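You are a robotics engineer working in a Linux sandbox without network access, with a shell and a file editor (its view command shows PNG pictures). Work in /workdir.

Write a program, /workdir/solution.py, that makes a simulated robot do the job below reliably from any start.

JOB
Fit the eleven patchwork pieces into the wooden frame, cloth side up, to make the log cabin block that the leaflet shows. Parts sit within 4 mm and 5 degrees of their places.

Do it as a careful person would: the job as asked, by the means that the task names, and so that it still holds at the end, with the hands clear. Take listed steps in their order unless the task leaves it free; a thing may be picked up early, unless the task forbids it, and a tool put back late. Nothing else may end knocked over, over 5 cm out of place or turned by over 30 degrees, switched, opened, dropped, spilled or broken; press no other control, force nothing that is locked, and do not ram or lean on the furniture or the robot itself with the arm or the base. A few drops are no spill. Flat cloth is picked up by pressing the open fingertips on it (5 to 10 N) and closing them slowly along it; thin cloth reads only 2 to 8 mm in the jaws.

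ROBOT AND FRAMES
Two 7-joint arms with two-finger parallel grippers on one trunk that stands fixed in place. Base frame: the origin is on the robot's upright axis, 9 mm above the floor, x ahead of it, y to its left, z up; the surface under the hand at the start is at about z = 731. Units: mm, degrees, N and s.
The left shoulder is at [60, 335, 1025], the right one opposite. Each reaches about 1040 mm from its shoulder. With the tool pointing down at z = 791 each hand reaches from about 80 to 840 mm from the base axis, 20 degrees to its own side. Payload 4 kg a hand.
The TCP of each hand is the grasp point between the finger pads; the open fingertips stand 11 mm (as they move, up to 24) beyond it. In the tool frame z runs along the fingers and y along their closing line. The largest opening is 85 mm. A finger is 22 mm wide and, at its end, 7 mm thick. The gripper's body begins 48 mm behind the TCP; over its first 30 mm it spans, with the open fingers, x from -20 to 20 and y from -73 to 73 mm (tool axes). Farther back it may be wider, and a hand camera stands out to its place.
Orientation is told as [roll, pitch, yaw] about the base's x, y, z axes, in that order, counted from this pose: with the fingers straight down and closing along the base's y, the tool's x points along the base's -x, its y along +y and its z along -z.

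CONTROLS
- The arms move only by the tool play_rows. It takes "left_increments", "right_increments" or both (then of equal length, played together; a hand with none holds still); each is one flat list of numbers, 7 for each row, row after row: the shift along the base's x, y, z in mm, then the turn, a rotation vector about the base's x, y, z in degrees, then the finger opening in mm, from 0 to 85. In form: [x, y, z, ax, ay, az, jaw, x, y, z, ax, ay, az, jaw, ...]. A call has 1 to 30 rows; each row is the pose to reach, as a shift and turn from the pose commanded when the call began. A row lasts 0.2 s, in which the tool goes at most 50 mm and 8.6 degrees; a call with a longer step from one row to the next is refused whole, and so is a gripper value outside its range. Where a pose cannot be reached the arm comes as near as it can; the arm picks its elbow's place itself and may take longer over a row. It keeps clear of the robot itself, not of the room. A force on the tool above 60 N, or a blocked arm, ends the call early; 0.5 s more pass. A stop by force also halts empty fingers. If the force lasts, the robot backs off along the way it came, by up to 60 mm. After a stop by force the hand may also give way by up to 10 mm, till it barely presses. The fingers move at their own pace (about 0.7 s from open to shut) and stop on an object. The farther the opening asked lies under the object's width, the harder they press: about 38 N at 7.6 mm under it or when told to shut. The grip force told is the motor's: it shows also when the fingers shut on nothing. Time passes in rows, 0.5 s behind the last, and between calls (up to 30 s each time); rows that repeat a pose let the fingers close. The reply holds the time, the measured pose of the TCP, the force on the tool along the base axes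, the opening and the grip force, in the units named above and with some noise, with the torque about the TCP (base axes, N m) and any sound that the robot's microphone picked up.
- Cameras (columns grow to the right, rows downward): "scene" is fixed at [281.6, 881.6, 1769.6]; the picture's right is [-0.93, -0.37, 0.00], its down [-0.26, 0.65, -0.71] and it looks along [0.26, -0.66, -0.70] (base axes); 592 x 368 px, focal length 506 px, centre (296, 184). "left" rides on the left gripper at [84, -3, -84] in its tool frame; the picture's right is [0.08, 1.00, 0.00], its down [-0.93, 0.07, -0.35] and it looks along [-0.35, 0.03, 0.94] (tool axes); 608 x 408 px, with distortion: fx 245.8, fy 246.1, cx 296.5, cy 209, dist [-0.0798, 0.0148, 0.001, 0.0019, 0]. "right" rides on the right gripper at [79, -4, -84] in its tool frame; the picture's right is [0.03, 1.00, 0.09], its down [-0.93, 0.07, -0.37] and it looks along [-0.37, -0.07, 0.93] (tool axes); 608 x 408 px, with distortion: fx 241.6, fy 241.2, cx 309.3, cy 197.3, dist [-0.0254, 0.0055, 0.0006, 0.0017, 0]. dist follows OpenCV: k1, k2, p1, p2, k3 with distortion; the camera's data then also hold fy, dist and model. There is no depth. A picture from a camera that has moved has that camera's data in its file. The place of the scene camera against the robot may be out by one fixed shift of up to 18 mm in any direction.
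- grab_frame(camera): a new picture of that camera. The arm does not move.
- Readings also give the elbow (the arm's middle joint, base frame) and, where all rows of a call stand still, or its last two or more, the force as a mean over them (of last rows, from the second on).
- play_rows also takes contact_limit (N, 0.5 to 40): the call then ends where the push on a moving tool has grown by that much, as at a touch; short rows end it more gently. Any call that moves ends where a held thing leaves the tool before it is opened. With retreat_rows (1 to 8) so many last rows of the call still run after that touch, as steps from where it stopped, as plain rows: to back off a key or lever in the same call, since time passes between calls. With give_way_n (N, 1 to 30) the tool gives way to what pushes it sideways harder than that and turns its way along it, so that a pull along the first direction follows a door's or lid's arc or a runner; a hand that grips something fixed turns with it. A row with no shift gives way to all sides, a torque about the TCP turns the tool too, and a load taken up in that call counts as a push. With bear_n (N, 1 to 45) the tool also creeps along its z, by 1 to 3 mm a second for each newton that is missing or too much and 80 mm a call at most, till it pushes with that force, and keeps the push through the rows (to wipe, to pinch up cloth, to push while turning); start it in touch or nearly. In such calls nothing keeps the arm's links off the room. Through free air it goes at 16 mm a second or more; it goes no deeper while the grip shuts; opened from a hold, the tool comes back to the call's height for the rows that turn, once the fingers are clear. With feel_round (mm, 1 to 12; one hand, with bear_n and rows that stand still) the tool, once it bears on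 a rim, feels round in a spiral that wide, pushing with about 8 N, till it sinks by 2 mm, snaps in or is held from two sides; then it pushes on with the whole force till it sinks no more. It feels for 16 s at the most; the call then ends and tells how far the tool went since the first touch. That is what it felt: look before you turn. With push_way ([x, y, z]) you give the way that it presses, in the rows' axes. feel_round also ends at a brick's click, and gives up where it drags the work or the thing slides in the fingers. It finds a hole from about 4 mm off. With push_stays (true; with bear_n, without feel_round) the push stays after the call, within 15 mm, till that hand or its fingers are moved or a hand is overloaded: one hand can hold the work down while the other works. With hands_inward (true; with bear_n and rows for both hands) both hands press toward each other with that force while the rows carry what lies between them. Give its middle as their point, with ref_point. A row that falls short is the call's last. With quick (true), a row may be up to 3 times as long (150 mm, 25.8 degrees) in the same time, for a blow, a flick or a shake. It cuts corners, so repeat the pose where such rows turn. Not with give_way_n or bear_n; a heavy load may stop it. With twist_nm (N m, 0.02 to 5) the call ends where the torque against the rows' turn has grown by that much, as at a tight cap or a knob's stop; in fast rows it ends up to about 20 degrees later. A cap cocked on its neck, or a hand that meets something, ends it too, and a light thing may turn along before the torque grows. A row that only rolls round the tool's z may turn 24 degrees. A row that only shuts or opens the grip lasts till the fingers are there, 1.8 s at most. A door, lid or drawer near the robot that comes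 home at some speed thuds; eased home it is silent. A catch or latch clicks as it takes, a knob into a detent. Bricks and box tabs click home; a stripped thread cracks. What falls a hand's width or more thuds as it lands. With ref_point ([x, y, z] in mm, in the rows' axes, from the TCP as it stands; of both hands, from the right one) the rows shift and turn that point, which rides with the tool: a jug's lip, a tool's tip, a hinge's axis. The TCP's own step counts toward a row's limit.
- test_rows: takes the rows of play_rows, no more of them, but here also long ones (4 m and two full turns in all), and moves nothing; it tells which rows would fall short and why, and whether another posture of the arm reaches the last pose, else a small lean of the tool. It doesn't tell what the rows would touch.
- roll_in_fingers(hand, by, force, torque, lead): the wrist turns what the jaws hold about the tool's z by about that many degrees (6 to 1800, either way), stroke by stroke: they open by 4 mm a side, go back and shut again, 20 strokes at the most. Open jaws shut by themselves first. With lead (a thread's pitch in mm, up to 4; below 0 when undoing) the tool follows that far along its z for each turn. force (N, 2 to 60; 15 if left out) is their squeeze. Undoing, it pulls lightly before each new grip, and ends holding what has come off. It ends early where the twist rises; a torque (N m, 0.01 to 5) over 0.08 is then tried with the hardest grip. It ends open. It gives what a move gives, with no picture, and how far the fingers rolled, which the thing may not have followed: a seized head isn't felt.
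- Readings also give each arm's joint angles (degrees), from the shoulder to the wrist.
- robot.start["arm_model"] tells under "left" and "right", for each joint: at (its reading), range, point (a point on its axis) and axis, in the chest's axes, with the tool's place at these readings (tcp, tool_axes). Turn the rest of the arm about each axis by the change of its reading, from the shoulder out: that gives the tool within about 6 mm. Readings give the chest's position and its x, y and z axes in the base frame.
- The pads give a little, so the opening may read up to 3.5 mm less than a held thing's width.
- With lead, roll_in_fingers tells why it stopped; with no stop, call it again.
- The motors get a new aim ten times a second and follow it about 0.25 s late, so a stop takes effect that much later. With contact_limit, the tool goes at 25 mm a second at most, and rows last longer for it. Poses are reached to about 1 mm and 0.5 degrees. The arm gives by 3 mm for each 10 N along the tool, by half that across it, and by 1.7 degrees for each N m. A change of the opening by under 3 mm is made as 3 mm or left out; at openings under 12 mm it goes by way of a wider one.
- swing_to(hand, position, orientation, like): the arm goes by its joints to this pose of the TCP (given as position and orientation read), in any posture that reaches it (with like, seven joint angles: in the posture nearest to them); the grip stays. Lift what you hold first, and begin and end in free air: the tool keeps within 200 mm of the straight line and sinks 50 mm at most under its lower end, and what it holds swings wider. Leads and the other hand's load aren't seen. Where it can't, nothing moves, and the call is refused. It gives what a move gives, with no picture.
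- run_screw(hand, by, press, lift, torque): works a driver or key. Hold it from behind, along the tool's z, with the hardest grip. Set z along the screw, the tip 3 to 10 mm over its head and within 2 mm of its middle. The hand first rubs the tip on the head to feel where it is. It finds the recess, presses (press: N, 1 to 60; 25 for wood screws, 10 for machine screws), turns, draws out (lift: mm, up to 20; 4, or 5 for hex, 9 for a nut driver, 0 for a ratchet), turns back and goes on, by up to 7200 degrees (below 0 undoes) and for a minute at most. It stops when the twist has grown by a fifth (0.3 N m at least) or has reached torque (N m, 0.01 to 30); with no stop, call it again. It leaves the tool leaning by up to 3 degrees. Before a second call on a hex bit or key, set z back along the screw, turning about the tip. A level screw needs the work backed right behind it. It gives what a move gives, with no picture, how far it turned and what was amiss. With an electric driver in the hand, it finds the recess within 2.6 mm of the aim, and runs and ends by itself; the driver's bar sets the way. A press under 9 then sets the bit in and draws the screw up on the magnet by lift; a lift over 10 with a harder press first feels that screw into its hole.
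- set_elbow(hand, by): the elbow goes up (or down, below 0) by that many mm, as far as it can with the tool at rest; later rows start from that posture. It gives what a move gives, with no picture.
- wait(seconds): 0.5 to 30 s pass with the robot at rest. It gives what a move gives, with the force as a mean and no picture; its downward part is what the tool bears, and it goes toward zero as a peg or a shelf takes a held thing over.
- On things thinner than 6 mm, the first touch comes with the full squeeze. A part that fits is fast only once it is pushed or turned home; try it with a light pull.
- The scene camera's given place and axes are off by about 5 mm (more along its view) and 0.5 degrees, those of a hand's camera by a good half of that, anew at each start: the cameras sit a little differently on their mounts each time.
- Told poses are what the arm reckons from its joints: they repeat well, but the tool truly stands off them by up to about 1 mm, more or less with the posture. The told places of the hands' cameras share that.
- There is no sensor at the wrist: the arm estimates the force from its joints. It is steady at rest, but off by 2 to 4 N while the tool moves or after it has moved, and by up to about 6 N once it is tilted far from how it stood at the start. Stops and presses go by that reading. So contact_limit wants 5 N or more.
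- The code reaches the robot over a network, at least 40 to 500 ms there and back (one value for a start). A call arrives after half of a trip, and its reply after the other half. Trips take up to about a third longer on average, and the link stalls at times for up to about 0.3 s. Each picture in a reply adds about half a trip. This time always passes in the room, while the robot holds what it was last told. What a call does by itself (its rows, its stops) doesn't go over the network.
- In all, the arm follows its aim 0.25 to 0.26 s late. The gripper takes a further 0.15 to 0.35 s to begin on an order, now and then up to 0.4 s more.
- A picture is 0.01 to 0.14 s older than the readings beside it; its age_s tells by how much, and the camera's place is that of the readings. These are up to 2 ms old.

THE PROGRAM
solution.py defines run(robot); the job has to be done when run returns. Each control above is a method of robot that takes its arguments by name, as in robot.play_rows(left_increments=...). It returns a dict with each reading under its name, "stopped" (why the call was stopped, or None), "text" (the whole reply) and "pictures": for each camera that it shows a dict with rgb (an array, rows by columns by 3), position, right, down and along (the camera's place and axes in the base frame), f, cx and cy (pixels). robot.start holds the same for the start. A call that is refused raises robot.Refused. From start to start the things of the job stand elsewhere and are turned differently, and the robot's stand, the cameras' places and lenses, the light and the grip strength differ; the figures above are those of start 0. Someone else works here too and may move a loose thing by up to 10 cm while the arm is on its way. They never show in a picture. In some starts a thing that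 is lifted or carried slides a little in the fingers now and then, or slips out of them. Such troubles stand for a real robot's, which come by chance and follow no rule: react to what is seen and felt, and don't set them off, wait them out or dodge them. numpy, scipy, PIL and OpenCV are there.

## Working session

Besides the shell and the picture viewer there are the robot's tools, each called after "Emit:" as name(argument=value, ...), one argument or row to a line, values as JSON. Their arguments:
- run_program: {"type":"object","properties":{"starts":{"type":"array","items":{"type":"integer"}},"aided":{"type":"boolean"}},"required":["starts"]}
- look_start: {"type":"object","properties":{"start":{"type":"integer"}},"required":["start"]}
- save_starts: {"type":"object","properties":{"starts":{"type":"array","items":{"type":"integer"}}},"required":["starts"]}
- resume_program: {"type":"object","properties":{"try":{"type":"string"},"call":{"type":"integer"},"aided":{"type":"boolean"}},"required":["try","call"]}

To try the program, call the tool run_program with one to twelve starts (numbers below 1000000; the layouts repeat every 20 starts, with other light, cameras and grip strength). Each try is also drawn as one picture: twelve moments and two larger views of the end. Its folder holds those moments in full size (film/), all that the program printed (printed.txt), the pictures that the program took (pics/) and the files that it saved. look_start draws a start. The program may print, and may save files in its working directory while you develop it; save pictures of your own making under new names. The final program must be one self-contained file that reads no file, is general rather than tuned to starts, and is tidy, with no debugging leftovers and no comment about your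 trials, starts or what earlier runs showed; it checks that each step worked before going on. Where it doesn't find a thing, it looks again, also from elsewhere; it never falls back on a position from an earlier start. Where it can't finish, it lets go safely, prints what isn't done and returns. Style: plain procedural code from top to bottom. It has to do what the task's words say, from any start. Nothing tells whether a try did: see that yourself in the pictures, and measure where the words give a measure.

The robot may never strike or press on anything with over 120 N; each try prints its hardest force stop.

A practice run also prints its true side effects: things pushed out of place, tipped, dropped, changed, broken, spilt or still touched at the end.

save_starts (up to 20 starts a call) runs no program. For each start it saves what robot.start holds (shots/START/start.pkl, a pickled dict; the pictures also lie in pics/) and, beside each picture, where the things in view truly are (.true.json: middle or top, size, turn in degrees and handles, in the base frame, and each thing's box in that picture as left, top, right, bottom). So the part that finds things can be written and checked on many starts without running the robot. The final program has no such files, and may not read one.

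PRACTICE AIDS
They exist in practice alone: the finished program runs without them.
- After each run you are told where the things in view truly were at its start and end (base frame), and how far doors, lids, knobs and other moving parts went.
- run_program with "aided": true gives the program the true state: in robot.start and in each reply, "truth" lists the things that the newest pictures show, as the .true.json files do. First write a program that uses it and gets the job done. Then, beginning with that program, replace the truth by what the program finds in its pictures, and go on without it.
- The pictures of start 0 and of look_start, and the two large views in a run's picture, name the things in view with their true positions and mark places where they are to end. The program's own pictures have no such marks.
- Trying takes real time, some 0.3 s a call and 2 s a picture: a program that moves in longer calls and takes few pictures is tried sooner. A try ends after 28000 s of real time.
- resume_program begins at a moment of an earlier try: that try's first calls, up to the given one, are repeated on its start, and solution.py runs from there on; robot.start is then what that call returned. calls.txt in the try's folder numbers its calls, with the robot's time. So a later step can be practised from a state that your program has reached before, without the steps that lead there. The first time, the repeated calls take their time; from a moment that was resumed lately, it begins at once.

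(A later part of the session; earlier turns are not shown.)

```bash
cd /workdir && cat dev/p4.py
```

```text
# ---------------------------------------------------------------- planning

STANDOFF = 3.5          # how far from its wall a tilted piece's low end comes down
SNUG = 0.8              # how far a piece is taken past the point where it should touch


def finger_thickness(height):
    """How thick a finger is so far above its tip."""
    return float(np.interp(height, [6, 10, 26], [7, 12, 14]))


def gripper_balls(opening):
    """Rows of x, y, z and radius, in the tool's axes, that outline the fingers, the camera and the wrist."""
    tip, half = tip_reach(opening), opening / 2
    balls = [(0, 0, -90, 42), (85, 0, -97, 33), (0, 0, -150, 50), (0, 0, -230, 50), (0, 0, -WRIST, 60)]
    for side in (1, -1):
        balls += [(0, side * (half + 12), tip - 50, 18), (0, side * (half / 2 + 32), -64, 22), (55, side * 25, -180, 35)]
        for height in (0, 6, 10, 17, 26):
            across = side * (half + finger_thickness(height) * np.array([0, 0.5, 1]))
            balls += [(x, y, tip - height, 0) for x, y in product((-11, -5.5, 0, 5.5, 11), across)]
    return np.array(balls)


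def piece_balls(half):
    """The same for a piece, in its own axes."""
    along = np.linspace(-half[0], half[0], 1 + round(half[0] / 4))
    return np.array([(x, y * half[1], z * half[2], 0) for x, y, z in product(along, (-1, -0.3, 0.3, 1), (-1, 0, 1))])


def room(poses, balls, boxes):
    """The least gap between the boxes and the balls at any of the poses."""
    points = np.array([carried(pose, balls[:, :3]) for pose in poses])
    return (clearance(points, boxes) - balls[:, 3]).min()


def lowest(pose, balls):
    return (carried(pose, balls[:, :3])[:, 2] - balls[:, 3]).min()


def parked(job, hand):
    """Where a hand waits while the other one works."""
    side = SIDE[hand]
    return tool_pose([490, side * np.clip(side * job.board[1, 3] + 460, 350, 520), job.board[2, 3] + 170], side * 50)


def tall_boxes(job, hand):
    """What a hand has to go round: the leaflet, the clutter and the other hand."""
    other = (parked(job, OTHER[hand]) @ shift(30, 0, -160), np.array([90.0, 80.0, 190.0]))
    return [job.leaflet, other] + job.clutter


def workable(job, hand, poses, opening):
    """Whether the hand reaches all the poses, clear of the tall things."""
    return (all(in_reach(job, hand, pose, 2.0) for pose in poses)
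            and room(poses, gripper_balls(opening), tall_boxes(job, hand)) > 4)


def place_of(job, name):
    """A piece's pose in the finished block, with its y pointing outward."""
    middle, out = job.places[name]
    return job.frame @ shift(*middle * job.unit, (FLOOR + THICK / 2) * job.unit) @ turn(z=heading(out) - 90)


def free_rows(job, name):
    """How many rows, up to two, are still empty on the inner side of a piece's place."""
    fitted = [(place_of(job, other), half_sizes(job, other)) for other in job.fitted]
    for rows in (0, 1):
        cells = job.unit * np.array([(k - (LENGTH[name] - 1) / 2, -1 - rows, 0) for k in range(LENGTH[name])])
        if clearance(carried(place_of(job, name), cells), fitted).min() < 0:
            return rows
    return 2


def laying(job, hand, name, hold, roll, end):
    """The tool poses that lay a piece, held as given and rolled by so many degrees, into its place.

    The place is only 2 mm longer than the piece. So one end dips in first, away from its wall, and
    slides up to that wall; then the other end has all the play as it comes down. The poses are:
    dipped, touching, level, down. It is set down a finger's width inward of its place; where there
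    is no room for that, a corner dips in first, and the fingers stay above the other pieces.
    """
    place, half, slack = place_of(job, name), half_sizes(job, name), (INNER - 3) * job.unit
    side = np.sign(-arm_line(job, hand, place @ hold) @ place[:3, 1])
    dip, over = 3.6 + 0.3 * LENGTH[name], 2.6 + 0.7 * LENGTH[name]
    walled, fingers = free_rows(job, name) == 0, gripper_balls(job.unit)
    gap = 13.0 if free_rows(job, name) == 1 else 18.0

    def wall(x, y):
        beyond = carried(inverse(job.frame) @ place, [x * (half[0] + 8), y * (half[1] + 8), 0])
        return job.unit * (RIM - FLOOR if np.abs(beyond[:2]).max() > INNER * job.unit else THICK)

    def pose(back, height, pitch, bank):
        across = slack + SNUG - back if walled else -side * gap
        corner = shift(end * (half[0] + slack + SNUG - back), side * (half[1] + across), height + dip - half[2])
        return (place @ corner @ turn(y=end * pitch) @ turn(x=-side * bank)
                @ shift(-end * half[0], -side * half[1], half[2] - dip) @ hold)

    height = wall(end, 0) - dip
    pitch = np.degrees(np.arcsin(max(wall(-end, 0) + over - height, 0) / (2 * half[0])))
    bank = np.degrees(np.arcsin((wall(0, -side) + over - height) / (2 * half[1]))) if walled else 0
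    poses = [pose(back, height, pitch, max(roll, bank)) for back in (STANDOFF + SNUG, 0)] + [pose(0, height, 0, roll)]
    ground = place[2, 3] + (half[2] if walled else -half[2])
    return poses + [shift(z=-min(height, lowest(poses[-1], fingers) - ground - 1.2)) @ poses[-1]]


def layings(job, hand, name, hold, roll):
    """The workable ways to lay a piece that is held as given."""
    quarters = range(0, 360, 90 if LENGTH[name] == 1 and free_rows(job, name) == 0 else 180)
    ways = [laying(job, hand, name, turn(z=quarter) @ hold, roll, end) for quarter, end in product(quarters, (1, -1))]
    return [poses for poses in ways if workable(job, hand, [shift(z=25) @ poses[0]] + poses, job.unit)]


def hold_of(half, offset, pitch, roll, depth):
    """The tool's pose in a piece's axes when it holds it across, with the pads' lowest corner so deep."""
    middle = depth - 11 * abs(np.sin(np.radians(pitch))) - half[1] * abs(np.sin(np.radians(roll)))
    return (shift(offset, 0, half[2] - middle) @ turn(x=roll) @ turn(y=pitch) @ DOWN
            @ shift(z=-tip_reach(2 * half[1])))


def grasps(job, name, piece, rolls, depths):
    """The grasps of a piece that are in reach, each with its cost. The fingers' room is not checked yet."""
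    half, found = piece.half, []
    count = int((half[0] - 11) / 9)
    offsets = np.linspace(-1, 1, 2 * count + 1) * (half[0] - 12) * (count > 0)
    quarters = range(0, 360, 90 if half[0] == half[1] else 180)
    for offset, pitch, roll, depth in product(offsets, range(-48, 49, 8), rolls, depths):
        hold = hold_of(half, offset, pitch, roll, depth)
        for hand in HANDS:
            near_end = carried(inverse(hold @ job.mount[hand]), half * [-1, 0, 1])
            astray = max(0.0, -SIDE[hand] * carried(inverse(job.board), piece.pose[:3, 3])[1])
            cost = ((pitch / 16) ** 2 + (offset / 30) ** 2 + (roll / 4) ** 2 + (max(depths) - depth) / 1.5
                    + 4 * (near_end[1] < -0.52 * near_end[2]) + (astray / 120) ** 2)
            for quarter in quarters:
                tool = piece.pose @ turn(z=quarter) @ hold
                if in_reach(job, hand, tool, 4.0):
                    found.append(SimpleNamespace(hand=hand, quarter=quarter, hold=hold, roll=roll, tool=tool, cost=cost))
    return found


def approach(piece, grasp, height):
    """The tool's pose so far above a grasp, on the way that keeps the piece between the pads."""
    way = (piece.pose @ turn(z=grasp.quarter) @ turn(x=grasp.roll))[:3, 2]
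    return shift(*way * height) @ piece.pose @ turn(z=grasp.quarter) @ grasp.hold


def best_grasp(job, name, piece, candidates, further_cost):
    """The cheapest of the grasps for which there is room and a way to go on, with its opening; or None."""
    near = [(pose, half) for pose, half in fixed_boxes(job) + piece_boxes(job, name)
            if clearance(piece.pose[:3, 3], [(pose, half)]) < piece.half[0] + 110]
    best = None
    for grasp in sorted(candidates, key=lambda grasp: grasp.cost):
        if best and grasp.cost >= best.cost:
            break
        poses = [approach(piece, grasp, height) for height in (0, 6, 40)]
        width = 2 * piece.half[1] + 2 * piece.half[2] * abs(np.sin(np.radians(grasp.roll)))
        if room(poses[:1], gripper_balls(width), near) < 1.0:
            continue
        for margin, cost in ((10, 0), (7, 1), (4.5, 3), (2.5, 8)):
            grasp.opening = width + 2 * margin
            if (grasp.opening <= 85 and room(poses[:2], gripper_balls(grasp.opening), near) > 1.5
                    and workable(job, grasp.hand, poses[::2], grasp.opening)):
                grasp.cost += cost + further_cost(grasp)
                if grasp.cost < (best.cost if best else np.inf):
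                    best = grasp
                break
    return best


BANKS = range(0, 15, 2)


def direct_grasp(job, name, piece):
    """The best grasp with which a piece can go straight into its place, or None."""
    rows = free_rows(job, name)

    def laying_cost(grasp):
        for roll in BANKS:
            if layings(job, grasp.hand, name, grasp.hold, roll):
                return (roll / (4 if rows == 2 else 1.5)) ** 2
        return np.inf

    depths = [2 * piece.half[2] - 4.5, 8.5, 6.5] if rows == 2 else [6.5]
    return best_grasp(job, name, piece, grasps(job, name, piece, [0], depths), laying_cost)


def any_grasp(job, name, piece):
    """The best grasp with which a piece can be lifted at all, or None."""
    depths = 2 * piece.half[2] - np.array([3.5, 6.5, 9.5])
    return best_grasp(job, name, piece, grasps(job, name, piece, (0, 5, -5, 10, -10), depths), lambda grasp: 0.0)


def poking(job, hand, point, yaw, spare=8.0):
    """The pose of the shut fingers, as upright as may be, with their tips' lowest corner at a point's height."""
    pose = leaned_into_reach(job, hand, tool_pose(point + [0, 0, tip_reach(0)], yaw), spare, point)
    return shift(z=point[2] - lowest(pose, gripper_balls(0))) @ pose


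def spin_to(job, hand, pose):
    """How far the wrist has to turn for a pose."""
    return abs(winding(job, hand, pose) - present_winding(job, hand))


def by_least_spin(job, hand, poses):
    return sorted(poses, key=lambda pose: spin_to(job, hand, pose))


def pushing(job, hand, name, piece, face, distance):
    """Where the shut fingers begin and end to push a piece, by one of its sides, so far; or None."""
    way = turn(z=heading(piece.pose[:3, 0]) + face)[:3, 0]
    edge = carried(piece.pose, piece.half * (np.array([0, 0, 1]) - turn(z=face)[:3, 0]))
    balls, boxes = gripper_balls(0), fixed_boxes(job) + piece_boxes(job, name)
    for depth in (9.0, 5.5):
        point = edge - 10 * way - [0, 0, depth]
        outward = max(0.0, distance * np.cos(np.radians(heading(way) - heading(point - job.shoulder[hand]))))
        poses = [poking(job, hand, point, heading(way) + quarter, 8 + outward) for quarter in (90, -90)]
        for pose in by_least_spin(job, hand, poses):
            tips = carried(pose, balls[:, :3])
            front = tips[tips[:, 2] < edge[2] + 0.1] @ way
            touch = edge @ way - front.max() - (finger_thickness(depth) - finger_thickness(0))
            start, end = shift(*way * (touch - 3.5)) @ pose, shift(*way * (touch + distance)) @ pose
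            if (room([start] + straight(start, end, 10), balls, boxes) > 1
                    and workable(job, hand, [shift(z=30) @ start, start, end], 0)):
                return start, end
    return None


def best_slide(job, name, piece):
    """The best push that brings a piece, which is hard to grasp where it lies, toward a better spot; or None."""
    others, best = frame_boxes(job)[1:] + piece_boxes(job, name) + [job.leaflet] + job.clutter, None
    balls, ground = piece_balls(piece.half), fixed_boxes(job)
    squeeze = min(4.0, room([piece.pose], balls, others) - 1.5)
    hands = sorted(HANDS, key=lambda hand: np.linalg.norm(piece.pose[:3, 3] - job.shoulder[hand]))
    for face in range(0, 360, 90):
        way, pose = turn(z=heading(piece.pose[:3, 0]) + face)[:3, 0], piece.pose
        for distance in range(15, 181, 15):
            ahead = shift(*way * 15) @ pose
            blocked = room([ahead], balls, others) < squeeze or (piece.level and room([ahead], balls, ground) < -3)
            pose = settled(ahead, piece.half, ground)
            if blocked or (np.abs(carried(inverse(job.board), pose[:3, 3])) - BOARD)[:2].max() > 70:
                break
            pushes = [(hand, pushing(job, hand, name, piece, face, min(distance + 3, 50))) for hand in hands]
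            pushes = [push for push in pushes if push[1]]
            if not pushes:
                break
            grasp = any_grasp(job, name, SimpleNamespace(pose=pose, half=piece.half))
            cost = distance / 30 + 3 * (pose[2, 2] < 0.999) + (grasp.cost if grasp else 60 + pose[0, 3] / 10)
            if not best or cost < best.cost:
                best = SimpleNamespace(hand=pushes[0][0], poses=pushes[0][1], cost=cost)
            if distance / 30 > best.cost:
                break
    return best


def free_spot(job, name):
    """The tool pose that sets the held piece down where it lies level and free and is easy to take again."""
    hand, half, hold = job.held.hand, job.held.half, job.held.hold
    others = frame_boxes(job)[1:] + piece_boxes(job, name) + [job.leaflet] + job.clutter
    balls, spots = piece_balls(half), []
    for x, y, yaw in product(range(-200, 101, 25), range(-350, 351, 25), range(0, 180, 30)):
        pose = job.board @ shift(x, y) @ turn(z=yaw)
        ground = heights(carried(pose, CORNERS * (half + 8)), fixed_boxes(job))
        in_frame = ground[0] > job.board[2, 3] + 2
        if np.ptp(ground) > 0.1 or (in_frame and name != next_piece(job)):
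            continue
        pose[2, 3] = ground[0] + half[2]
        free = room([pose], balls, others)
        if free > 8:
            cost = 150 / min(free, 40) + max(0, pose[0, 3] - 640) / 50 + abs(pose[1, 3]) / 150 + 3 * in_frame
            spots.append((cost + np.linalg.norm((pose - job.aim[hand])[:2, 3]) / 200 + 2 * (x < -BOARD[0]), pose))
    fallback = None
    for _, pose in sorted(spots, key=lambda spot: spot[0])[:80]:
        for tool in by_least_spin(job, hand, [pose @ hold, pose @ turn(z=180) @ hold]):
            if workable(job, hand, [tool, shift(z=50) @ tool], 85) and room([tool], gripper_balls(50), others) > 4:
                if name != next_piece(job) or direct_grasp(job, name, SimpleNamespace(pose=pose, half=half)):
                    return tool
                fallback = tool if fallback is None else fallback
    if fallback is None:
        raise Stuck(f"there is no free spot for the {name} piece")
    return fallback


def next_piece(job):
    return next((name for name in job.places if name not in job.fitted), None)
```

```bash
cd /workdir && cat dev/p5.py dev/p6.py
```

```text
# ------------------------------------------------------------ getting about

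def hand_balls(job, hand):
    """The outline of a hand with what it holds."""
    balls = gripper_balls(job.reading[hand + "_opening"])
    if job.held and job.held.hand == hand:
        load = piece_balls(job.held.half)
        load[:, :3] = carried(inverse(job.held.hold), load[:, :3])
        balls = np.vstack([balls, load])
    return balls


def raised(job, pose, balls):
    """The pose, lifted if need be so that the balls pass over all the low things."""
    ceiling = max([job.board[2, 3] + 24] + [carried(pose, CORNERS * half)[:, 2].max() for pose, half in piece_boxes(job)])
    return shift(z=max(0.0, ceiling + 12 - lowest(pose, balls))) @ pose


def route(job, hand, goal):
    """Poses, one a row, that lead over the low things and round the tall ones to the goal."""
    balls, boxes = hand_balls(job, hand), tall_boxes(job, hand)
    ends = [raised(job, pose, balls) for pose in (job.aim[hand], goal)]
    home = np.append(carried(job.board, [-130, 110 * SIDE[hand], 0])[:2], 0)
    wanted, best = min(15.0, room(ends, balls, boxes) - 1), (-np.inf, [])
    for part in (0, 0.2, 0.4, 0.7, 1):
        first, last = (shift(*part * (home - pose[:3, 3] * [1, 1, 0])) @ pose for pose in ends)
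        wound = present_winding(job, hand) + wrapped(winding(job, hand, first) - winding(job, hand, ends[0]))
        stations = [first] + [raised(job, pose, balls) for pose in sweep(job, hand, first, wound, last)] + [ends[1]]
        free = room(stations, balls, boxes) - 20 * (not (6 < wound < 354 and 6 < winding(job, hand, last) < 354))
        if free > best[0]:
            best = free, stations
        if free > wanted:
            break
    note(job, 'tight route', best[0]) if best[0] < 4 else None  # DBG
    poses = [job.aim[hand]]
    for station in [ends[0]] + best[1] + [goal]:
        if not np.allclose(station, poses[-1], atol=0.003):
            poses += straight(poses[-1], station, 20.0 if station is goal or station is ends[0] else 42.0, 8.0)
    return poses[1:] + [goal]


def travel(job, hand, goal, jaw=None):
    """Take a hand to a pose in free air, with the other hand out of its way."""
    other = OTHER[hand]
    if np.linalg.norm((job.aim[other] - parked(job, other))[:3, 3]) > 25:
        if not play(job, other, route(job, other, parked(job, other))):
            raise Stuck(f"the {other} hand did not get out of the way")
    if not play(job, hand, route(job, hand, goal), jaw):
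        raise Stuck(f"the {hand} hand did not arrive ({job.reading['stopped'] or 'it fell short'})")


def rise(job, hand, height):
    """Go straight up, out of touch with anything."""
    move(job, hand, shift(z=8) @ job.aim[hand], shift(z=height) @ job.aim[hand], step=16)


def look_at(job, hand, target, distance, yaws, lean=0):
    """Take a picture of a point, with the tool at whichever of the yaws is the handiest."""
    options = []
    for yaw, more, farther in product(yaws, (0, 12, 24), (0, 60)):
        pose = viewpoint(job, hand, np.asarray(target, float), distance + farther, yaw, lean + more)
        if workable(job, hand, [pose], 85) and room([pose], hand_balls(job, hand), tall_boxes(job, hand)) > 15:
            options.append((spin_to(job, hand, pose) / 8 + np.linalg.norm(lean_and_yaw(pose)[0]) + farther / 3, pose))
    if not options:
        return []
    travel(job, hand, min(options, key=lambda option: option[0])[1], None if job.held else 85)
    return [look(job, hand)]


def look_aslant(job, hand, target, distance, wound, lean=0):
    """The same with the tool turned about so far outward from the arm's direction."""
    yaw = heading(np.asarray(target) - job.shoulder[hand]) + SIDE[hand] * wound
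    return look_at(job, hand, target, distance, [yaw], lean) or look_at(
        job, hand, target, distance, yaw + np.array([-40, -20, 20, 40]), lean)


def nearer_hand(job, point):
    return min(HANDS, key=lambda hand: np.linalg.norm(point - job.shoulder[hand]))


def feel(job, hand, point, above=9.0):
    """Lower the shut fingers gently on a point. Gives the height of what they meet, or None."""
    yaws = lean_and_yaw(job.aim[hand])[1] + np.arange(0, 360, 30)
    for pose in by_least_spin(job, hand, [poking(job, hand, point, yaw) for yaw in yaws]):
        if workable(job, hand, [pose, shift(z=30) @ pose], 0):
            travel(job, hand, shift(z=above) @ pose, 0)
            height = None
            for _ in range(3):
                if move(job, hand, shift(z=-above) @ pose, step=2, contact_limit=6):
                    height = None
                    break
                height, last = lowest(measured(job, hand), gripper_balls(0)), height
                if height < point[2] + 2 or (last and last - height < 1):
                    break
            rise(job, hand, 30)
            return height
    return None


# ---------------------------------------------------------- finding things

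def begin(robot):
    """All that is known of the job. Until the board is found, it is taken to lie straight ahead."""
    job = SimpleNamespace(
        robot=robot, reading=robot.start, aim={}, jaw={}, shoulder={}, mount={}, fix={}, grey={}, felt={},
        unit=32.0, pieces={}, places={}, fitted=[], clutter=[], held=None, views=[])
    for hand in HANDS:
        job.aim[hand] = measured(job, hand)
        job.jaw[hand] = min(85.0, robot.start[hand + "_opening"])
        job.shoulder[hand] = np.array([60.0, 335.0 * SIDE[hand], robot.start["chest position"][2]])
        picture = robot.start["pictures"].get(hand) or robot.grab_frame(camera=hand)["pictures"][hand]
        job.mount[hand] = inverse(job.aim[hand]) @ camera_pose(picture)
        job.fix[hand] = np.eye(4)
        job.views.append(make_view(job, hand, picture, job.jaw[hand]))
        job.grey[hand] = grey_tone(job.views[-1])
    assume_board(job, shift(660, 0, TABLE_GUESS + 2 * BOARD[2]))
    return job


def assume_board(job, pose):
    """Take the board to lie here, and keep out of all the room behind it where the leaflet may stand."""
    job.board = pose
    job.leaflet = (pose @ shift(BOARD[0] + 10) @ turn(y=-62) @ shift(150, 0, -20), np.array([160.0, 290.0, 20.0]))


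def first_sight(job, hands):
    """Find the empty frame and the board roughly, from high up."""
    for (x, y), hand in product(((650, 30), (600, 180), (740, 0), (520, 0)), hands):
        job.views += look_aslant(job, hand, [x, y * SIDE[hand], job.board[2, 3]], 390, 25)
        job.frame, job.unit, job.fix = search_frame(job, job.views, job.board[2, 3]), 32.0, dict.fromkeys(HANDS, np.eye(4))
        if job.frame is not None and calibrate(job, job.views, (14, 8, 4, 3)) > 0.45:
            assume_board(job, job.frame)
            return
    raise Stuck("the frame was not found")


def survey(job, hand):
    """Pictures of the hand's side of the board."""
    spots = ((0, 200, 100), (80, 290, 25), (-50, 290, 25))
    return [view for x, y, wound in spots
            for view in look_aslant(job, hand, carried(job.board, [x, y * SIDE[hand], 0]), 310, wound)]


def get_bearings(job):
    """Find the frame, learn from it how the cameras truly sit, read the leaflet and find the pieces."""
    hands = sorted(HANDS, key=lambda hand: abs(job.aim[hand][1, 3]))
    first_sight(job, hands)
    views, of_leaflet = job.views[2:], []
    for hand in hands:
        for wound, distance, lean in ((25, 200, 20), (25, 250, 0), (110, 240, 0), (195, 250, 0)):
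            views += look_aslant(job, hand, job.frame[:3, 3], distance, wound, lean)
        views += survey(job, hand)
        of_leaflet += look_aslant(job, hand, carried(job.board, [220, -110, 50]), 260, 25, 40)
    quality = calibrate(job, job.views[:2] + views, (10, 6, 3, 2))
    note(job, 'calibrated', quality, job.unit, job.frame[:3, 3])  # DBG
    if quality < 0.55:
        raise Stuck("the pictures of the frame do not agree")
    floor = feel(job, hands[1], carried(job.frame, [-40, 40 * SIDE[hands[1]], FLOOR * job.unit]), 14)
    if floor is None or abs(floor - job.frame[2, 3] - FLOOR * job.unit) > 4:
        raise Stuck("the frame's floor is not where it was seen")
    job.felt = {hands[1]: floor}
    calibrate(job, views, (3, 2))
    job.first_frame = job.frame
    find_board(job, views)
    for y, hand in product((-60, 80, -180, 0), hands[::-1]):
        if read_leaflet(job, of_leaflet):
            break
        of_leaflet += look_aslant(job, hand, carried(job.board, [230, y, 70]), 240, 25, 45)
    else:
        raise Stuck("the leaflet could not be read")
    search_pieces(job, list(CLOTHS), views, job.board, 300, 540)
    find_clutter(job, views)
    note(job, 'bearings', job.unit, job.frame[:3, 3], 'missing', missing(job))  # DBG


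def fit_frame(job, views, guess, far=6.0):
    """The frame's pose near a guess, by its outer walls; None if the views do not show it there."""
    pose, boxes = guess, [(pose, half + 1) for pose, half in piece_boxes(job)]
    if job.held:
        boxes.append((views[-1].tool @ inverse(job.held.hold), job.held.half + 2))
    for reach in (far, 2.5):
        span = np.ceil(reach * views[-1].focal[0] / (views[-1].told[2, 3] - guess[2, 3])) + 2
        profiles = frame_profiles(job, views, pose, span, False, boxes)
        pose = snapped(job, voted(job, pose, profiles, level_steps(reach, 0.4 * reach)), profiles, LEVEL)
    clear = support(job, pose, profiles)[1]
    job.why = (len(clear), clear.mean() if len(clear) else 0)  # DBG
    return pose if len(clear) > 12 and clear.mean() > 0.6 else None


def move_frame(job, pose):
    """Note the frame's new pose; what is fitted has gone with it."""
    for name in job.fitted:
        job.pieces[name].pose = pose @ inverse(job.frame) @ job.pieces[name].pose
    job.frame = pose


def find_frame(job, hand):
    """Look at the frame, which is loose, and note where it is now. Gives the picture."""
    guess = job.frame
    for attempt in range(4):
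        views = look_at(job, hand, guess[:3, 3], 280, heading(guess[:3, 0]) + np.arange(0, 360, 30) + 15 * attempt)
        pose = fit_frame(job, views, guess, 6.0 if guess is job.frame else 14.0) if views else None
        if pose is not None:
            move_frame(job, pose)
            return views
        note(job, 'frame lost', job.why)  # DBG
        views += look_aslant(job, hand, job.frame[:3, 3], 400, 25 + 60 * attempt)
        found = search_frame(job, views, job.frame[2, 3])
        guess = job.frame if found is None else found
    raise Stuck("the frame is no longer to be seen")


def missing(job):
    return [name for name in CLOTHS if name not in job.pieces]


def examine(job, hand, name, piece, looks=1):
    """Look closely at where a piece should be, from more sides if one leaves doubt. Gives what is found there."""
    views, found = [], piece
    for count, angle in enumerate((90, 35, 145)):
        yaws = heading(piece.pose[:3, 0]) + angle + np.add.outer([0, 180], [0, -20, 20]).ravel()
        views += look_at(job, hand, piece.pose[:3, 3], 200, yaws, 12 * count)
        found = fit_piece(job, name, views, piece.pose, 14.0)
        if len(views) >= (looks if found.level else 2) and not 0.3 < found.conviction < 0.8:
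            break
    return found, views


def look_for(job, names, views, area, half_x, half_y):
    """Search an area for pieces in these views, and go to look at what is doubtful."""
    for name, piece in search_pieces(job, names, views, area, half_x, half_y)[:2 + len(names)]:
        if unclaimed(job, name, piece):
            piece = examine(job, nearer_hand(job, piece.pose[:3, 3]), name, piece, 2)[0]
            note(job, 'doubtful', name, piece.pose[:3, 3], piece.conviction)  # DBG
            if piece.conviction > SURE - 0.05 and unclaimed(job, name, piece):
                job.pieces[name] = piece


def find_missing(job):
    """Go over the board and the table round it until the next piece has been found."""
    spots = [(0, 270, 330, 25), (0, 0, 330, 25), (-150, 120, 260, 60), (130, 130, 260, 100),
             (120, 380, 260, 100), (-130, 380, 260, 60), (-220, 250, 380, 25), (0, 480, 380, 60)]
    for (x, y, distance, wound), hand in product(spots, HANDS):
        if next_piece(job) in job.pieces:
            return
        area = job.board @ shift(x, y * SIDE[hand])
        views = look_aslant(job, hand, area[:3, 3], distance, wound)
        if views:
            look_for(job, missing(job), views, area, 0.7 * distance, 0.8 * distance)
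    if next_piece(job) not in job.pieces:
        raise Stuck(f"the {next_piece(job)} piece was not found")


def sight(job, hand, name):
    """Make sure of where a piece lies just now. If it is gone, look round about. Tells whether it was there."""
    last = job.pieces.pop(name)
    piece, views = examine(job, hand, name, last)
    note(job, 'sight', name, hand, piece.conviction, (piece.pose - last.pose)[:3, 3], piece.level) if piece.conviction < .8 else None  # DBG
    if piece.conviction > SURE - 0.1:
        job.pieces[name] = piece
        return True
    dump(job, 'sight', name=name, views=views, last=last)  # DBG
    area = shift(*last.pose[:2, 3], job.board[2, 3])
    views += look_at(job, hand, area[:3, 3], 330, range(0, 360, 30))
    if views:
        look_for(job, [name], views, area, 200, 200)
    return False
```

```bash
cd /workdir && cat dev/p7.py dev/p8.py dev/dbg.py dev/build.py dev/ed.py
```

```text
# --------------------------------------------------------- handling pieces

def fit_held(job, view, hold, far):
    """The held piece's pose in the tool's axes as the hand's camera shows it, and how clearly (0 to 1)."""
    view = SimpleNamespace(**{**vars(view), "told": hold @ job.mount[view.hand]})
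    name, half, pose = job.held.name, job.held.half, np.eye(4)
    between = block([hold[0, 3] - 40, 0.5 - half[1], half[2]], [hold[0, 3] + 90, half[1] - 0.5, half[2]])
    view.clear = cv2.fillConvexPoly(view.clear.copy(), cv2.convexHull(project(job, view, between).astype(np.int32)), 1)
    for reach in (far, far / 2, 2.0):
        profiles = piece_profiles(job, name, [view], pose, half, np.ceil(3.5 * reach) + 4, ())
        spread = np.linspace(-reach, reach, 15)
        steps = [(x, y, z / 2, 0, tip * min(2, 60 / half[0]), 0)
                 for x, y, z, tip in product(spread, (-1, -0.5, 0, 0.5, 1), spread[1::2], spread)]
        pose = snapped(job, voted(job, pose, profiles, np.array(steps)), profiles, np.array([0.3, 0.3, 0.6, 4, 0.6, 1]), 3.0)
    clear = support(job, pose, profiles)[1]
    return inverse(hold) @ pose, clear.mean() if len(clear) > 3 else 0.0


def pick(job, name, grasp):
    """Take a piece up. Tells whether the hand has it."""
    hand, piece = grasp.hand, job.pieces[name]
    travel(job, hand, approach(piece, grasp, 40), grasp.opening)
    view, boxes = look(job, hand), piece_boxes(job, name) + frame_boxes(job)[1:]
    clear = support(job, piece.pose, piece_profiles(job, name, [view], piece.pose, piece.half, 7, boxes), 6.0)[1]
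    if len(clear) > 3 and clear.mean() < 0.5:
        note(job, 'not there any more', name, clear.mean())  # DBG
        dump(job, 'hover', name=name, views=[view])  # DBG
        return False
    move(job, hand, approach(piece, grasp, 17), step=12)
    if not move(job, hand, grasp.tool, step=3.5, contact_limit=7):
        note(job, 'stopped going down', name, (measured(job, hand) - grasp.tool)[:3, 3])  # DBG
        rise(job, hand, 40)
        return False
    width = 2 * piece.half[1]
    play(job, hand, [job.aim[hand]] * 2, width - 12)
    if abs(job.reading[hand + "_opening"] - width) > 4.5:
        note(job, 'bad opening', name, job.reading[hand + "_opening"])  # DBG
        play(job, hand, [job.aim[hand]], grasp.opening)
        rise(job, hand, 40)
        return False
    # The jaws centre the piece between them, so only what the hand is off along it and upward remains.
    off = (inverse(piece.pose @ turn(z=grasp.quarter)) @ measured(job, hand) - grasp.hold)[:3, 3]
    job.held = SimpleNamespace(hand=hand, name=name, half=piece.half, hold=shift(off[0], 0, off[2]) @ grasp.hold)
    del job.pieces[name]
    job.held.seen, sure = fit_held(job, look(job, hand), job.held.hold, 4.0)
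    dbg_held(job, 'picked', job.held.seen, sure)  # DBG
    rise(job, hand, 38)
    return True


def check_hold(job):
    """See how the piece has slid in the fingers since it was last seen. Gives the picture, and how far it slid."""
    held = job.held
    if job.reading[held.hand + "_opening"] < 2 * held.half[1] - 5:
        raise Stuck(f"the {held.name} piece slipped out of the fingers")
    view = look(job, held.hand)
    seen, sure = fit_held(job, view, inverse(held.seen), 3.0)
    if sure < 0.7:
        seen, sure = max((seen, sure), fit_held(job, view, inverse(held.seen), 12.0), key=lambda fit: fit[1])
    slid = np.abs(carried(seen, CORNERS * held.half) - carried(held.seen, CORNERS * held.half)).max()
    dbg_held(job, f'slid {slid:.1f}', seen, sure) if slid > 1.5 or sure < .7 else None  # DBG
    dump(job, 'slid', views=[view]) if slid > 1.5 or sure < .7 else None  # DBG
    if sure < 0.4:
        return view, np.inf
    if slid > 1.5:
        held.hold, held.seen = held.hold @ held.seen @ inverse(seen), seen
    return view, slid


def release(job, wider):
    """Open the fingers by so much and draw them up. The piece is noted where it should then lie."""
    held, job.held = job.held, None
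    pose = measured(job, held.hand) @ inverse(held.hold)
    pose = settled(pose, held.half, fixed_boxes(job) + piece_boxes(job))
    job.pieces[held.name] = SimpleNamespace(pose=pose, half=held.half, conviction=0.0, level=pose[2, 2] > 0.9999)
    play(job, held.hand, [job.aim[held.hand]] * 2, 2 * held.half[1] + wider)
    rise(job, held.hand, 30)


def set_aside(job):
    """Set the held piece down on a free spot."""
    hand, tool = job.held.hand, free_spot(job, job.held.name)
    note(job, 'set aside', job.held.name, (inverse(job.board) @ tool)[:3, 3])  # DBG
    travel(job, hand, shift(z=14) @ tool)
    move(job, hand, tool, step=3, contact_limit=6)
    release(job, 14)


def push(job, hand, start, end):
    """Lower the shut fingers at the start and take them to the end."""
    travel(job, hand, shift(z=15) @ start, 0)
    down = move(job, hand, start, step=3, contact_limit=6)
    done = down and move(job, hand, end, step=4, contact_limit=12)
    note(job, 'push stopped', down, (measured(job, hand) - (end if down else start))[:3, 3]) if not done else None  # DBG
    back = (start - end)[:3, 3] * 2.5 / np.linalg.norm((start - end)[:3, 3]) * down
    away = shift(*back) @ job.aim[hand]
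    move(job, hand, away, shift(z=8) @ away, shift(z=25) @ away, step=17)


def frame_in_place(job, view):
    """Whether a picture taken low over the frame, with a piece in hand, has the frame where it was noted."""
    boxes = [(pose, half + 2) for pose, half in piece_boxes(job) + [(view.tool @ inverse(job.held.hold), job.held.half)]]
    clear = support(job, job.frame, frame_profiles(job, [view], job.frame, 5, False, boxes), 4.0)[1]
    note(job, 'frame at hover', len(clear), clear.mean()) if len(clear) < 6 or clear.mean() < .75 else None  # DBG
    return len(clear) >= 4 and clear.mean() > 0.7


def best_laying(job):
    """Of the ways to lay the held piece, one with little roll and spin that nudges the frame toward where it began."""
    held = job.held
    place = place_of(job, held.name)
    drift = (place - job.first_frame @ inverse(job.frame) @ place)[:3, 3]
    for roll in BANKS:
        ways = layings(job, held.hand, held.name, held.hold, roll)
        if ways:
            return min(ways, key=lambda poses: spin_to(job, held.hand, poses[0]) / 30
                       + np.sign(drift @ (poses[1] - poses[0])[:3, 3]))
    return None


def lay(job):
    """Carry the held piece over the frame and lay it in. Tells whether it went in; if not, it is still held."""
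    hand, poses = job.held.hand, best_laying(job)
    for _ in range(3):
        if poses is None:
            return False
        travel(job, hand, raised(job, poses[0], hand_balls(job, hand)))
        view, slid = check_hold(job)
        if slid > 10:
            return False
        if not frame_in_place(job, view):
            before = job.frame
            find_frame(job, hand)
            slid = np.inf if np.abs(job.frame - before).max() > 2 else slid
        poses = best_laying(job)
        if slid < 3 and poses is not None:
            break
    else:
        return False
    dipped, touching, level, down = poses
    travel(job, hand, shift(z=10) @ dipped)
    if not move(job, hand, dipped, dipped, touching, touching, level, down, step=2.5, swing=2.0, contact_limit=7):
        note(job, 'laying stopped', job.reading['stopped'], (measured(job, hand) - down)[:3, 3])  # DBG
        if measured(job, hand)[2, 3] > down[2, 3] + 3:
            rise(job, hand, 30)
            return False
    release(job, 7)
    return True


def seat(job, hand, name):
    """Push a piece that lies on the frame's floor out against its neighbour."""
    piece, place = job.pieces[name], place_of(job, name)
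    short = (INNER - 3) * job.unit + SNUG - carried(inverse(place), piece.pose[:3, 3])[1]
    face = 90 * round(wrapped(heading(place[:3, 1]) - heading(piece.pose[:3, 0])) / 90)
    for hand in (hand, OTHER[hand]) if free_rows(job, name) else ():
        poses = pushing(job, hand, name, piece, face, short)
        if poses:
            push(job, hand, *poses)
            piece.pose = place
            return
    note(job, 'no push for', name) if free_rows(job, name) else None  # DBG


def offset_from_place(job, name, piece):
    """How far a piece is off its place: along it, outward, upward (mm) and turned (degrees)."""
    off = inverse(place_of(job, name)) @ piece.pose
    return np.append(off[:3, 3], wrapped(heading(off[:3, 0]), 90 if LENGTH[name] == 1 else 180))


def confirm(job, hand, name):
    """Feel whether a piece is down in the frame, and see whether it is in its place. If so it counts as fitted."""
    top = carried(place_of(job, name), [0, 0, THICK * job.unit / 2])
    height = feel(job, hand, top, 14)
    views = find_frame(job, hand)
    piece = fit_from(job, name, views, place_of(job, name), half_sizes(job, name), 6.0)
    off = offset_from_place(job, name, piece)
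    note(job, 'confirm', name, None if height is None else height - top[2], piece.conviction, off, dbg_truth(job, name)) if not height or abs(height - top[2]) > 1.3 or piece.conviction < .75 or np.abs(off).max() > 2.4 else None  # DBG
    if height and abs(height - top[2]) < 2.5 and piece.conviction > 0.5 and (np.abs(off) < [3, 3, 99, 4]).all():
        piece.pose, piece.level = place_of(job, name) @ shift(*off[:2]), True
        job.pieces[name] = piece
        job.fitted.append(name)
    else:  # DBG
        dump(job, 'confirm', name=name, views=views)  # DBG


def advance(job, name):
    """Take the next step with a piece: into its place if that can be done, or else to where it can."""
    piece = job.pieces[name]
    grasp = direct_grasp(job, name, piece) if piece.level and name == next_piece(job) else None
    if not sight(job, grasp.hand if grasp else nearer_hand(job, piece.pose[:3, 3]), name):
        return
    piece = job.pieces[name]
    grasp = direct_grasp(job, name, piece) if piece.level and name == next_piece(job) else None
    if grasp:
        note(job, 'direct', name, grasp.hand, grasp.cost, grasp.hold[:3, 3], grasp.opening) if grasp.cost > 3 else None  # DBG
        if pick(job, name, grasp):
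            if lay(job):
                seat(job, grasp.hand, name)
                confirm(job, grasp.hand, name)
            else:
                set_aside(job)
        return
    grasp = any_grasp(job, name, piece)
    slide = best_slide(job, name, piece) if not grasp or grasp.cost > 3 else None
    note(job, 'indirect', name, 'grasp', grasp and (grasp.hand, grasp.roll, round(grasp.cost)), 'slide', slide and (slide.hand, round(slide.cost), (slide.poses[1] - slide.poses[0])[:2, 3]))  # DBG
    if slide and (not grasp or slide.cost < grasp.cost):
        push(job, slide.hand, *slide.poses)
        ahead = (slide.poses[1] - slide.poses[0])[:3, 3]
        piece.pose = settled(shift(*0.9 * ahead) @ piece.pose, piece.half, fixed_boxes(job))
    elif not grasp:
        raise Stuck(f"the {name} piece cannot be reached")
    elif pick(job, name, grasp):
        set_aside(job)


# ---------------------------------------------------------------- the job

def run(robot):
    robot = Spy(robot)  # DBG
    job = begin(robot)
    get_bearings(job)
    steps = dict.fromkeys(CLOTHS, 0)
    while next_piece(job):
        name = next_piece(job)
        steps[name] += 1
        if steps[name] > 5:
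            break
        if name not in job.pieces:
            find_missing(job)
        advance(job, name)
    for hand in HANDS:
        travel(job, hand, parked(job, hand))
    dump(job, 'end')  # DBG
    print("not fitted:", [name for name in CLOTHS if name not in job.fitted])


import pickle  # DBG
np.set_printoptions(precision=1, suppress=True, linewidth=200)  # DBG
def note(job, *words): print(f"[{job.reading['time']:.0f}]", *[round(float(w), 2) if isinstance(w, (float, np.floating)) else w for w in words])  # DBG
class Spy:
    def __init__(s, r): s.r = r; s.start = r.start; s.Refused = r.Refused; s.T = {}; s.n = 0; s.trail = []
    def __getattr__(s, k):
        def f(**a):
            r = getattr(s.r, k)(**a); s.n += 1
            for t in r.get('truth') or []:
                k0 = t['name'].split()[0] if 'reel' not in t['name'] else t['name']
                if k0 in ('pattern', 'log', 'tomato') and k0 in s.T and s.T[k0]['centre'] != t['centre']: print('MOVED', k0, s.trail[-1][0], t['centre'])
                s.T[k0] = t
            return r
        return f
def dump(job, tag, **more):
    state = {k: v for k, v in vars(job).items() if k not in ('robot', 'views', 'dbg')}
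    pickle.dump(dict(job=SimpleNamespace(**state), T=job.robot.T, trail=job.robot.trail, call=job.robot.n, **more), open(f"d{job.reading['time']:04.0f}_{tag}.pkl", 'wb'))
def dbg_held(job, tag, seen, sure):
    e = job.held.hold @ seen; t = job.robot.T.get(job.held.name)
    true = carried(job.held.hold @ inverse(measured(job, job.held.hand)), t['centre']) if t else ''
    if tag != 'picked' or sure < .7 or np.abs(e[:3, 3]).max() > 3: note(job, '  ', tag, job.held.name, sure, e[:3, 3], turn_vector(e), 'true', true)
def dbg_truth(job, name):
    T = job.robot.T
    if name not in T or 'wooden' not in T: return ''
    return np.r_[carried(inverse(place_of(job, name)), T[name]['centre']), T[name]['tilt'], np.array(T['wooden']['centre'][:2]) - job.frame[:2, 3]]
import sys,glob
parts=[open(p).read() for p in sorted(glob.glob('/workdir/dev/p[0-9].py'))]
if len(sys.argv)>1 and sys.argv[1]=='final':
    s=''.join(l for l in ''.join(parts).splitlines(True) if '# DBG' not in l)
else:
    s=''.join(parts)+open('/workdir/dev/dbg.py').read()+''.join('\n\n'+open(p).read() for p in sys.argv[1:])
open('/workdir/solution.py','w').write(s); compile(s,'s','exec'); print(len(s.splitlines()),'lines')
import re
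def sub(path,old,new,count=1):
    s=open(path).read()
    assert s.count(old)>=1,('missing',old)
    assert count!=1 or s.count(old)==1,('many',old)
    open(path,'w').write(s.replace(old,new))
def fn(path,name,new):
    s=open(path).read()
    a=s.index('def '+name+'(')
    m=re.search(r'\n\n\n',s[a:]); b=a+m.start() if m else len(s.rstrip('\n'))
    if not new: b+=3
    open(path,'w').write(s[:a]+new.strip('\n')+s[b:])
```

```bash
cd /workdir && cat dev/lib.py dev/trail.py dev/t5.py dev/mont.py; for s in 12 3 7; do echo == $s; cat runs/012_start$s/printed.txt | cut -c1-220; ls runs/012_start$s; done; nproc
```

```text
import sys,pickle,glob,time,os
sys.path.insert(0,'/workdir/dev')
for _p in sorted(glob.glob('/workdir/dev/p[0-9].py')): exec(compile(open(_p).read(),_p,'exec'))
from mont import mont
np.set_printoptions(precision=2,suppress=True,linewidth=200)
def mkjob(d):
    job=SimpleNamespace(mount=d['mount'],shoulder=d['shoulder'],fix={h:np.eye(4) for h in HANDS},unit=32.,felt={},grey={})
    return job
def mkviews(job,d,tags):
    out=[]
    for v in d['V']:
        if v['tag'] in tags:
            w=make_view(job,v['hand'],v['pic'],v['opening']); w.tag=v['tag']; out.append(w)
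    return out
def trueframe(d):
    f=d['T']['wooden block frame']; return shift(*f['centre'][:2],f['foot_top_z'][0])@turn(z=f['yaw']+90),f['size'][0]/234*32
def drawbox(job,view,im,pose,half,col=(0,255,0),k=1):
    c=carried(pose,CORNERS*half)
    for i in range(8):
        for j in range(i):
            if bin(i^j).count('1')==1:
                p=project(job,view,np.linspace(c[i],c[j],8))
                if np.abs(p).max()<2000: cv2.polylines(im,[np.round(((p+.5)*k-.5)*16).astype(np.int32)],False,col,1,cv2.LINE_AA,4)
def truth_of(T,n): return [t for k,t in T.items() if k.startswith(n+' patch')][0]
def err(T,n,pc):
    t=truth_of(T,n); P=pc.pose
    return np.r_[P[:3,3]-t['centre'],wrapped(heading(P[:3,0])-t['yaw'],90 if LENGTH[n]==1 else 180),np.degrees(np.arccos(min(1,P[2,2])))-t['tilt']]
import json
def shotjob(st):
    T={}
    for f in glob.glob(f'/workdir/shots/{st}/pics/*.true.json'):
        d=json.load(open(f)); d=d if isinstance(d,list) else d.get('things',d)
        for t in d: T[t['name']]=t
    s=pickle.load(open(f'/workdir/shots/{st}/start.pkl','rb'))
    job=begin(SimpleNamespace(start=s))
    if 'wooden block frame' not in T: return None,T
    job.frame,job.unit=trueframe(dict(T=T)); job.board=job.frame.copy()
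    ref=pickle.load(open('/workdir/runs/005_start0/job2.pkl','rb')); job.places=ref.places
    job.leaflet=(job.board@inverse(ref.board)@ref.leaflet[0]@shift(z=ref.leaflet[1][2]-20),np.array([150.,212,20]))
    if 'log cabin leaflet' in T:
        tl=T['log cabin leaflet']; job.leaflet=(shift(*tl['centre'])@turn(z=tl['yaw']+90)@shift(-22,0,-2)@turn(y=-62)@shift(z=-17),job.leaflet[1])
    job.clutter=[(job.board@shift(220,-515,156),np.array([145,70,165.])),(job.board@shift(305,450,13),np.array([70,70,23.]))]
    job.pieces={}; job.fitted=[]
    for n in CLOTHS:
        try: t=truth_of(T,n)
        except IndexError: continue
        half=half_sizes(job,n); P=shift(*t['centre'])@turn(z=t['yaw'])
        if t['tilt']>1: P=min(resting(P,half,fixed_boxes(job)),key=lambda r:abs(np.degrees(np.arccos(min(1,r[2,2])))-t['tilt']))
        job.pieces[n]=SimpleNamespace(pose=P,half=half,conviction=1,level=t['tilt']<=1)
    return job,T
from lib import *
for r in sys.argv[1:]:
  for f in sorted(glob.glob(f'/workdir/runs/{r}*/d*end.pkl')):
    d=pickle.load(open(f,'rb')); T=d['T']; job=d['job']; out=[]
    B={}
    if 'pattern' in T: t=T['pattern']; B['binder']=(shift(*t['centre'])@turn(z=t['yaw']),np.array(t['size'])/2)
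    B['leaflet']=job.leaflet
    for k,b in B.items():
        g=sorted((round(room(e[2],gripper_balls(e[3]),[b])),round(e[0])) for e in d['trail']); out.append((k,g[:3]))
    J=np.array([e[4] for e in d['trail']]); E=np.array([e[5] for e in d['trail']])
    print(f.split('/')[-2],out,'j2',J[:,1].min(),'j1',np.abs(J[:,0]).max(),'j3',np.abs(J[:,2]).max(),'elbow y',E[:,1].min(),'z',E[:,2].min(),'F',max(np.linalg.norm(e[6]) for e in d['trail']).round())
from lib import *
from multiprocessing import Pool
def one(st):
    job,T=shotjob(st)
    if job is None: return f'{st} no frame'
    out=[];costs=[];t=time.time()
    for n in job.places:
        if n in job.pieces:
            pc=job.pieces[n]; g=direct_grasp(job,n,pc) if pc.level else None
            costs.append(round(g.cost) if g else None)
            if not g:
                a=any_grasp(job,n,pc); B=inverse(job.board)@pc.pose
                out.append(f"      {n} tilt {truth_of(T,n)['tilt']} {pc.pose[:2,3].round()} {B[:3,3].round()} {round(wrapped(heading(B[:3,0]),180))} -> "+(f'{a.hand} roll {a.roll} cost {a.cost:.1f}' if a else 'NONE'))
        job.pieces[n]=SimpleNamespace(pose=place_of(job,n),half=half_sizes(job,n),level=True); job.fitted.append(n)
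    return '\n'.join([f'{st} {job.frame[:2,3]} {costs} {time.time()-t:.0f}s']+out)
for r in Pool(2).imap(one,[*range(20),*range(40,60)]): print(r,flush=True)
import pickle,cv2,numpy as np,sys
def mont(ims,cols,scale=1.0,out='dev/v.png'):
    ims=[cv2.resize(i,(ims[0].shape[1],ims[0].shape[0])) for i in ims]
    while len(ims)%cols: ims.append(ims[0]*0)
    m=np.vstack([np.hstack(ims[i:i+cols]) for i in range(0,len(ims),cols)])
    cv2.imwrite(out,cv2.resize(m,None,fx=scale,fy=scale,interpolation=cv2.INTER_CUBIC if scale>1 else cv2.INTER_AREA)[:,:,::-1])
if __name__=='__main__':
    d=sys.argv[1]
    mont([list(pickle.load(open(f'{d}/{n}.pkl','rb'))['pictures'].values())[0]['rgb'] for n in sys.argv[4:]],int(sys.argv[2]),float(sys.argv[3]))
== 12
[64] calibrated 0.81 30.9 [650.1 -20.  742.2]
[71] bearings 30.89 [650.1 -20.  742.8] missing []
[86] tight route -2.08
MOVED pattern 85.5 [864.0, -530.0, 895.0]
[291]    slid 3.1 white 0.97 [-0.1  0.2 -1. ] [ 0.  -0.9  0.2] true [-0.1  0.2  0.9]
[584]    slid 1.6 red 1.0 [ 0.1 -0.  -0.2] [-0.   5.6  0.3] true [1.  0.  1.2]
not fitted: []
calls.txt
d0291_slid.pkl
d0584_slid.pkl
d0607_end.pkl
film
film.png
pics
printed.txt
solution.py
== 3
[82] calibrated 0.81 32.05 [623.8   3.5 755.6]
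[91] bearings 32.04 [623.8   3.4 754.3] missing []
[122]    slid 4.7 beige 0.84 [-0.7 -0.8 -3.7] [ 0.  -1.9  0.2] true [-0.3  0.5  0.7]
[124]    slid 1.7 beige 0.85 [-0.7 -0.6 -3.5] [-0.   0.8  0. ] true [-0.7  1.1  1.9]
[166] frame at hover 25 0.67
[220] frame at hover 8 0.17
[259] sight blue right 0.3 [ 9.9  1.7 -0. ] True
[325]    picked white 0.98 [ 3.3  0.3 -2.2] [ 0.  -0.2  0.1] true [1.2 0.1 0.7]
[329]    slid 2.6 white 0.98 [ 0.8  0.2 -1.4] [ 0.  -0.8  0. ] true [ 1.1 -0.7  0.5]
[329] frame at hover 20 0.66
[382]    slid 3.9 pink 1.0 [-3.  -0.9 -0.6] [-0.  -3.6 -0.6] true [-1.8  1.1  1. ]
[440] frame at hover 26 0.57
Traceback (most recent call last):
  File "solution.py", line 1672, in run
    advance(job, name)
    ~~~~~~~^^^^^^^^^^^
  File "solution.py", line 1646, in advance
    slide = best_slide(job, name, piece) if not grasp or grasp.cost > 3 else None
            ~~~~~~~~~~^^^^^^^^^^^^^^^^^^
  File "solution.py", line 1128, in best_slide
    pushes = [(hand, pushing(job, hand, name, piece, face, min(distance + 3, 50))) for hand in hands]
                     ~~~~~~~^^^^^^^^^^^^^^^^^^^^^^^^^^^^^^^^^^^^^^^^^^^^^^^^^^^^^
  File "solution.py", line 1106, in pushing
    touch = edge @ way - front.max() - (finger_thickness(depth) - finger_thickness(0))
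                         ~~~~~~~~~^^
ValueError: zero-size array to reduction operation maximum which has no identity
calls.txt
d0122_slid.pkl
d0124_slid.pkl
d0259_sight.pkl
d0329_slid.pkl
d0382_slid.pkl
film
film.png
pics
printed.txt
solution.py
== 7
[81] calibrated 0.82 31.43 [668.8  67.3 753.1]
[90] bearings 31.43 [668.7  67.3 753.3] missing []
[109] indirect beige grasp ('right', 0, 0) slide None
Traceback (most recent call last):
  File "solution.py", line 1672, in run
    advance(job, name)
    ~~~~~~~^^^^^^^^^^^
  File "solution.py", line 1654, in advance
    elif pick(job, name, grasp):
         ~~~~^^^^^^^^^^^^^^^^^^
  File "solution.py", line 1463, in pick
    travel(job, hand, approach(piece, grasp, 40), grasp.opening)
    ~~~~~~^^^^^^^^^^^^^^^^^^^^^^^^^^^^^^^^^^^^^^^^^^^^^^^^^^^^^^
  File "solution.py", line 1221, in travel
    raise Stuck(f"the {hand} hand did not arrive ({job.reading['stopped'] or 'it fell short'})")
<run_path>.Stuck: the right hand did not arrive (it fell short)
calls.txt
film
film.png
pics
printed.txt
solution.py
2
```

```bash
cd /workdir && tail -8 runs/012_start7/calls.txt | cut -c1-400; head -3 runs/012_start7/calls.txt | cut -c1-400; ls runs/012_start7/film runs/012_start7/pics | head -50
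```

```text
39 88.2 s play_rows
40 89.8 s play_rows
41 102.0 s play_rows
42 104.8 s play_rows
43 105.2 s grab_frame
44 108.8 s play_rows
45 109.2 s grab_frame
46 115.6 s play_rows
1 3.3 s play_rows
2 6.2 s play_rows
3 6.7 s grab_frame
runs/012_start7/film:
00_0s.png
01_12s.png
02_20s.png
03_30s.png
04_37s.png
05_51s.png
06_59s.png
07_73s.png
08_81s.png
09_102s.png
10_109s.png
11_116s.png

runs/012_start7/pics:
000_left.json
000_left.png
000_right.json
000_right.png
000_scene.json
000_scene.png
004_right.json
004_right.png
008_right.json
008_right.png
010_right.json
010_right.png
013_right.json
013_right.png
016_right.json
016_right.png
018_right.json
018_right.png
021_right.json
021_right.png
024_right.json
024_right.png
026_right.json
026_right.png
030_left.json
030_left.png
033_left.json
033_left.png
036_left.json
036_left.png
038_left.json
038_left.png
041_left.json
041_left.png
044_left.json
```

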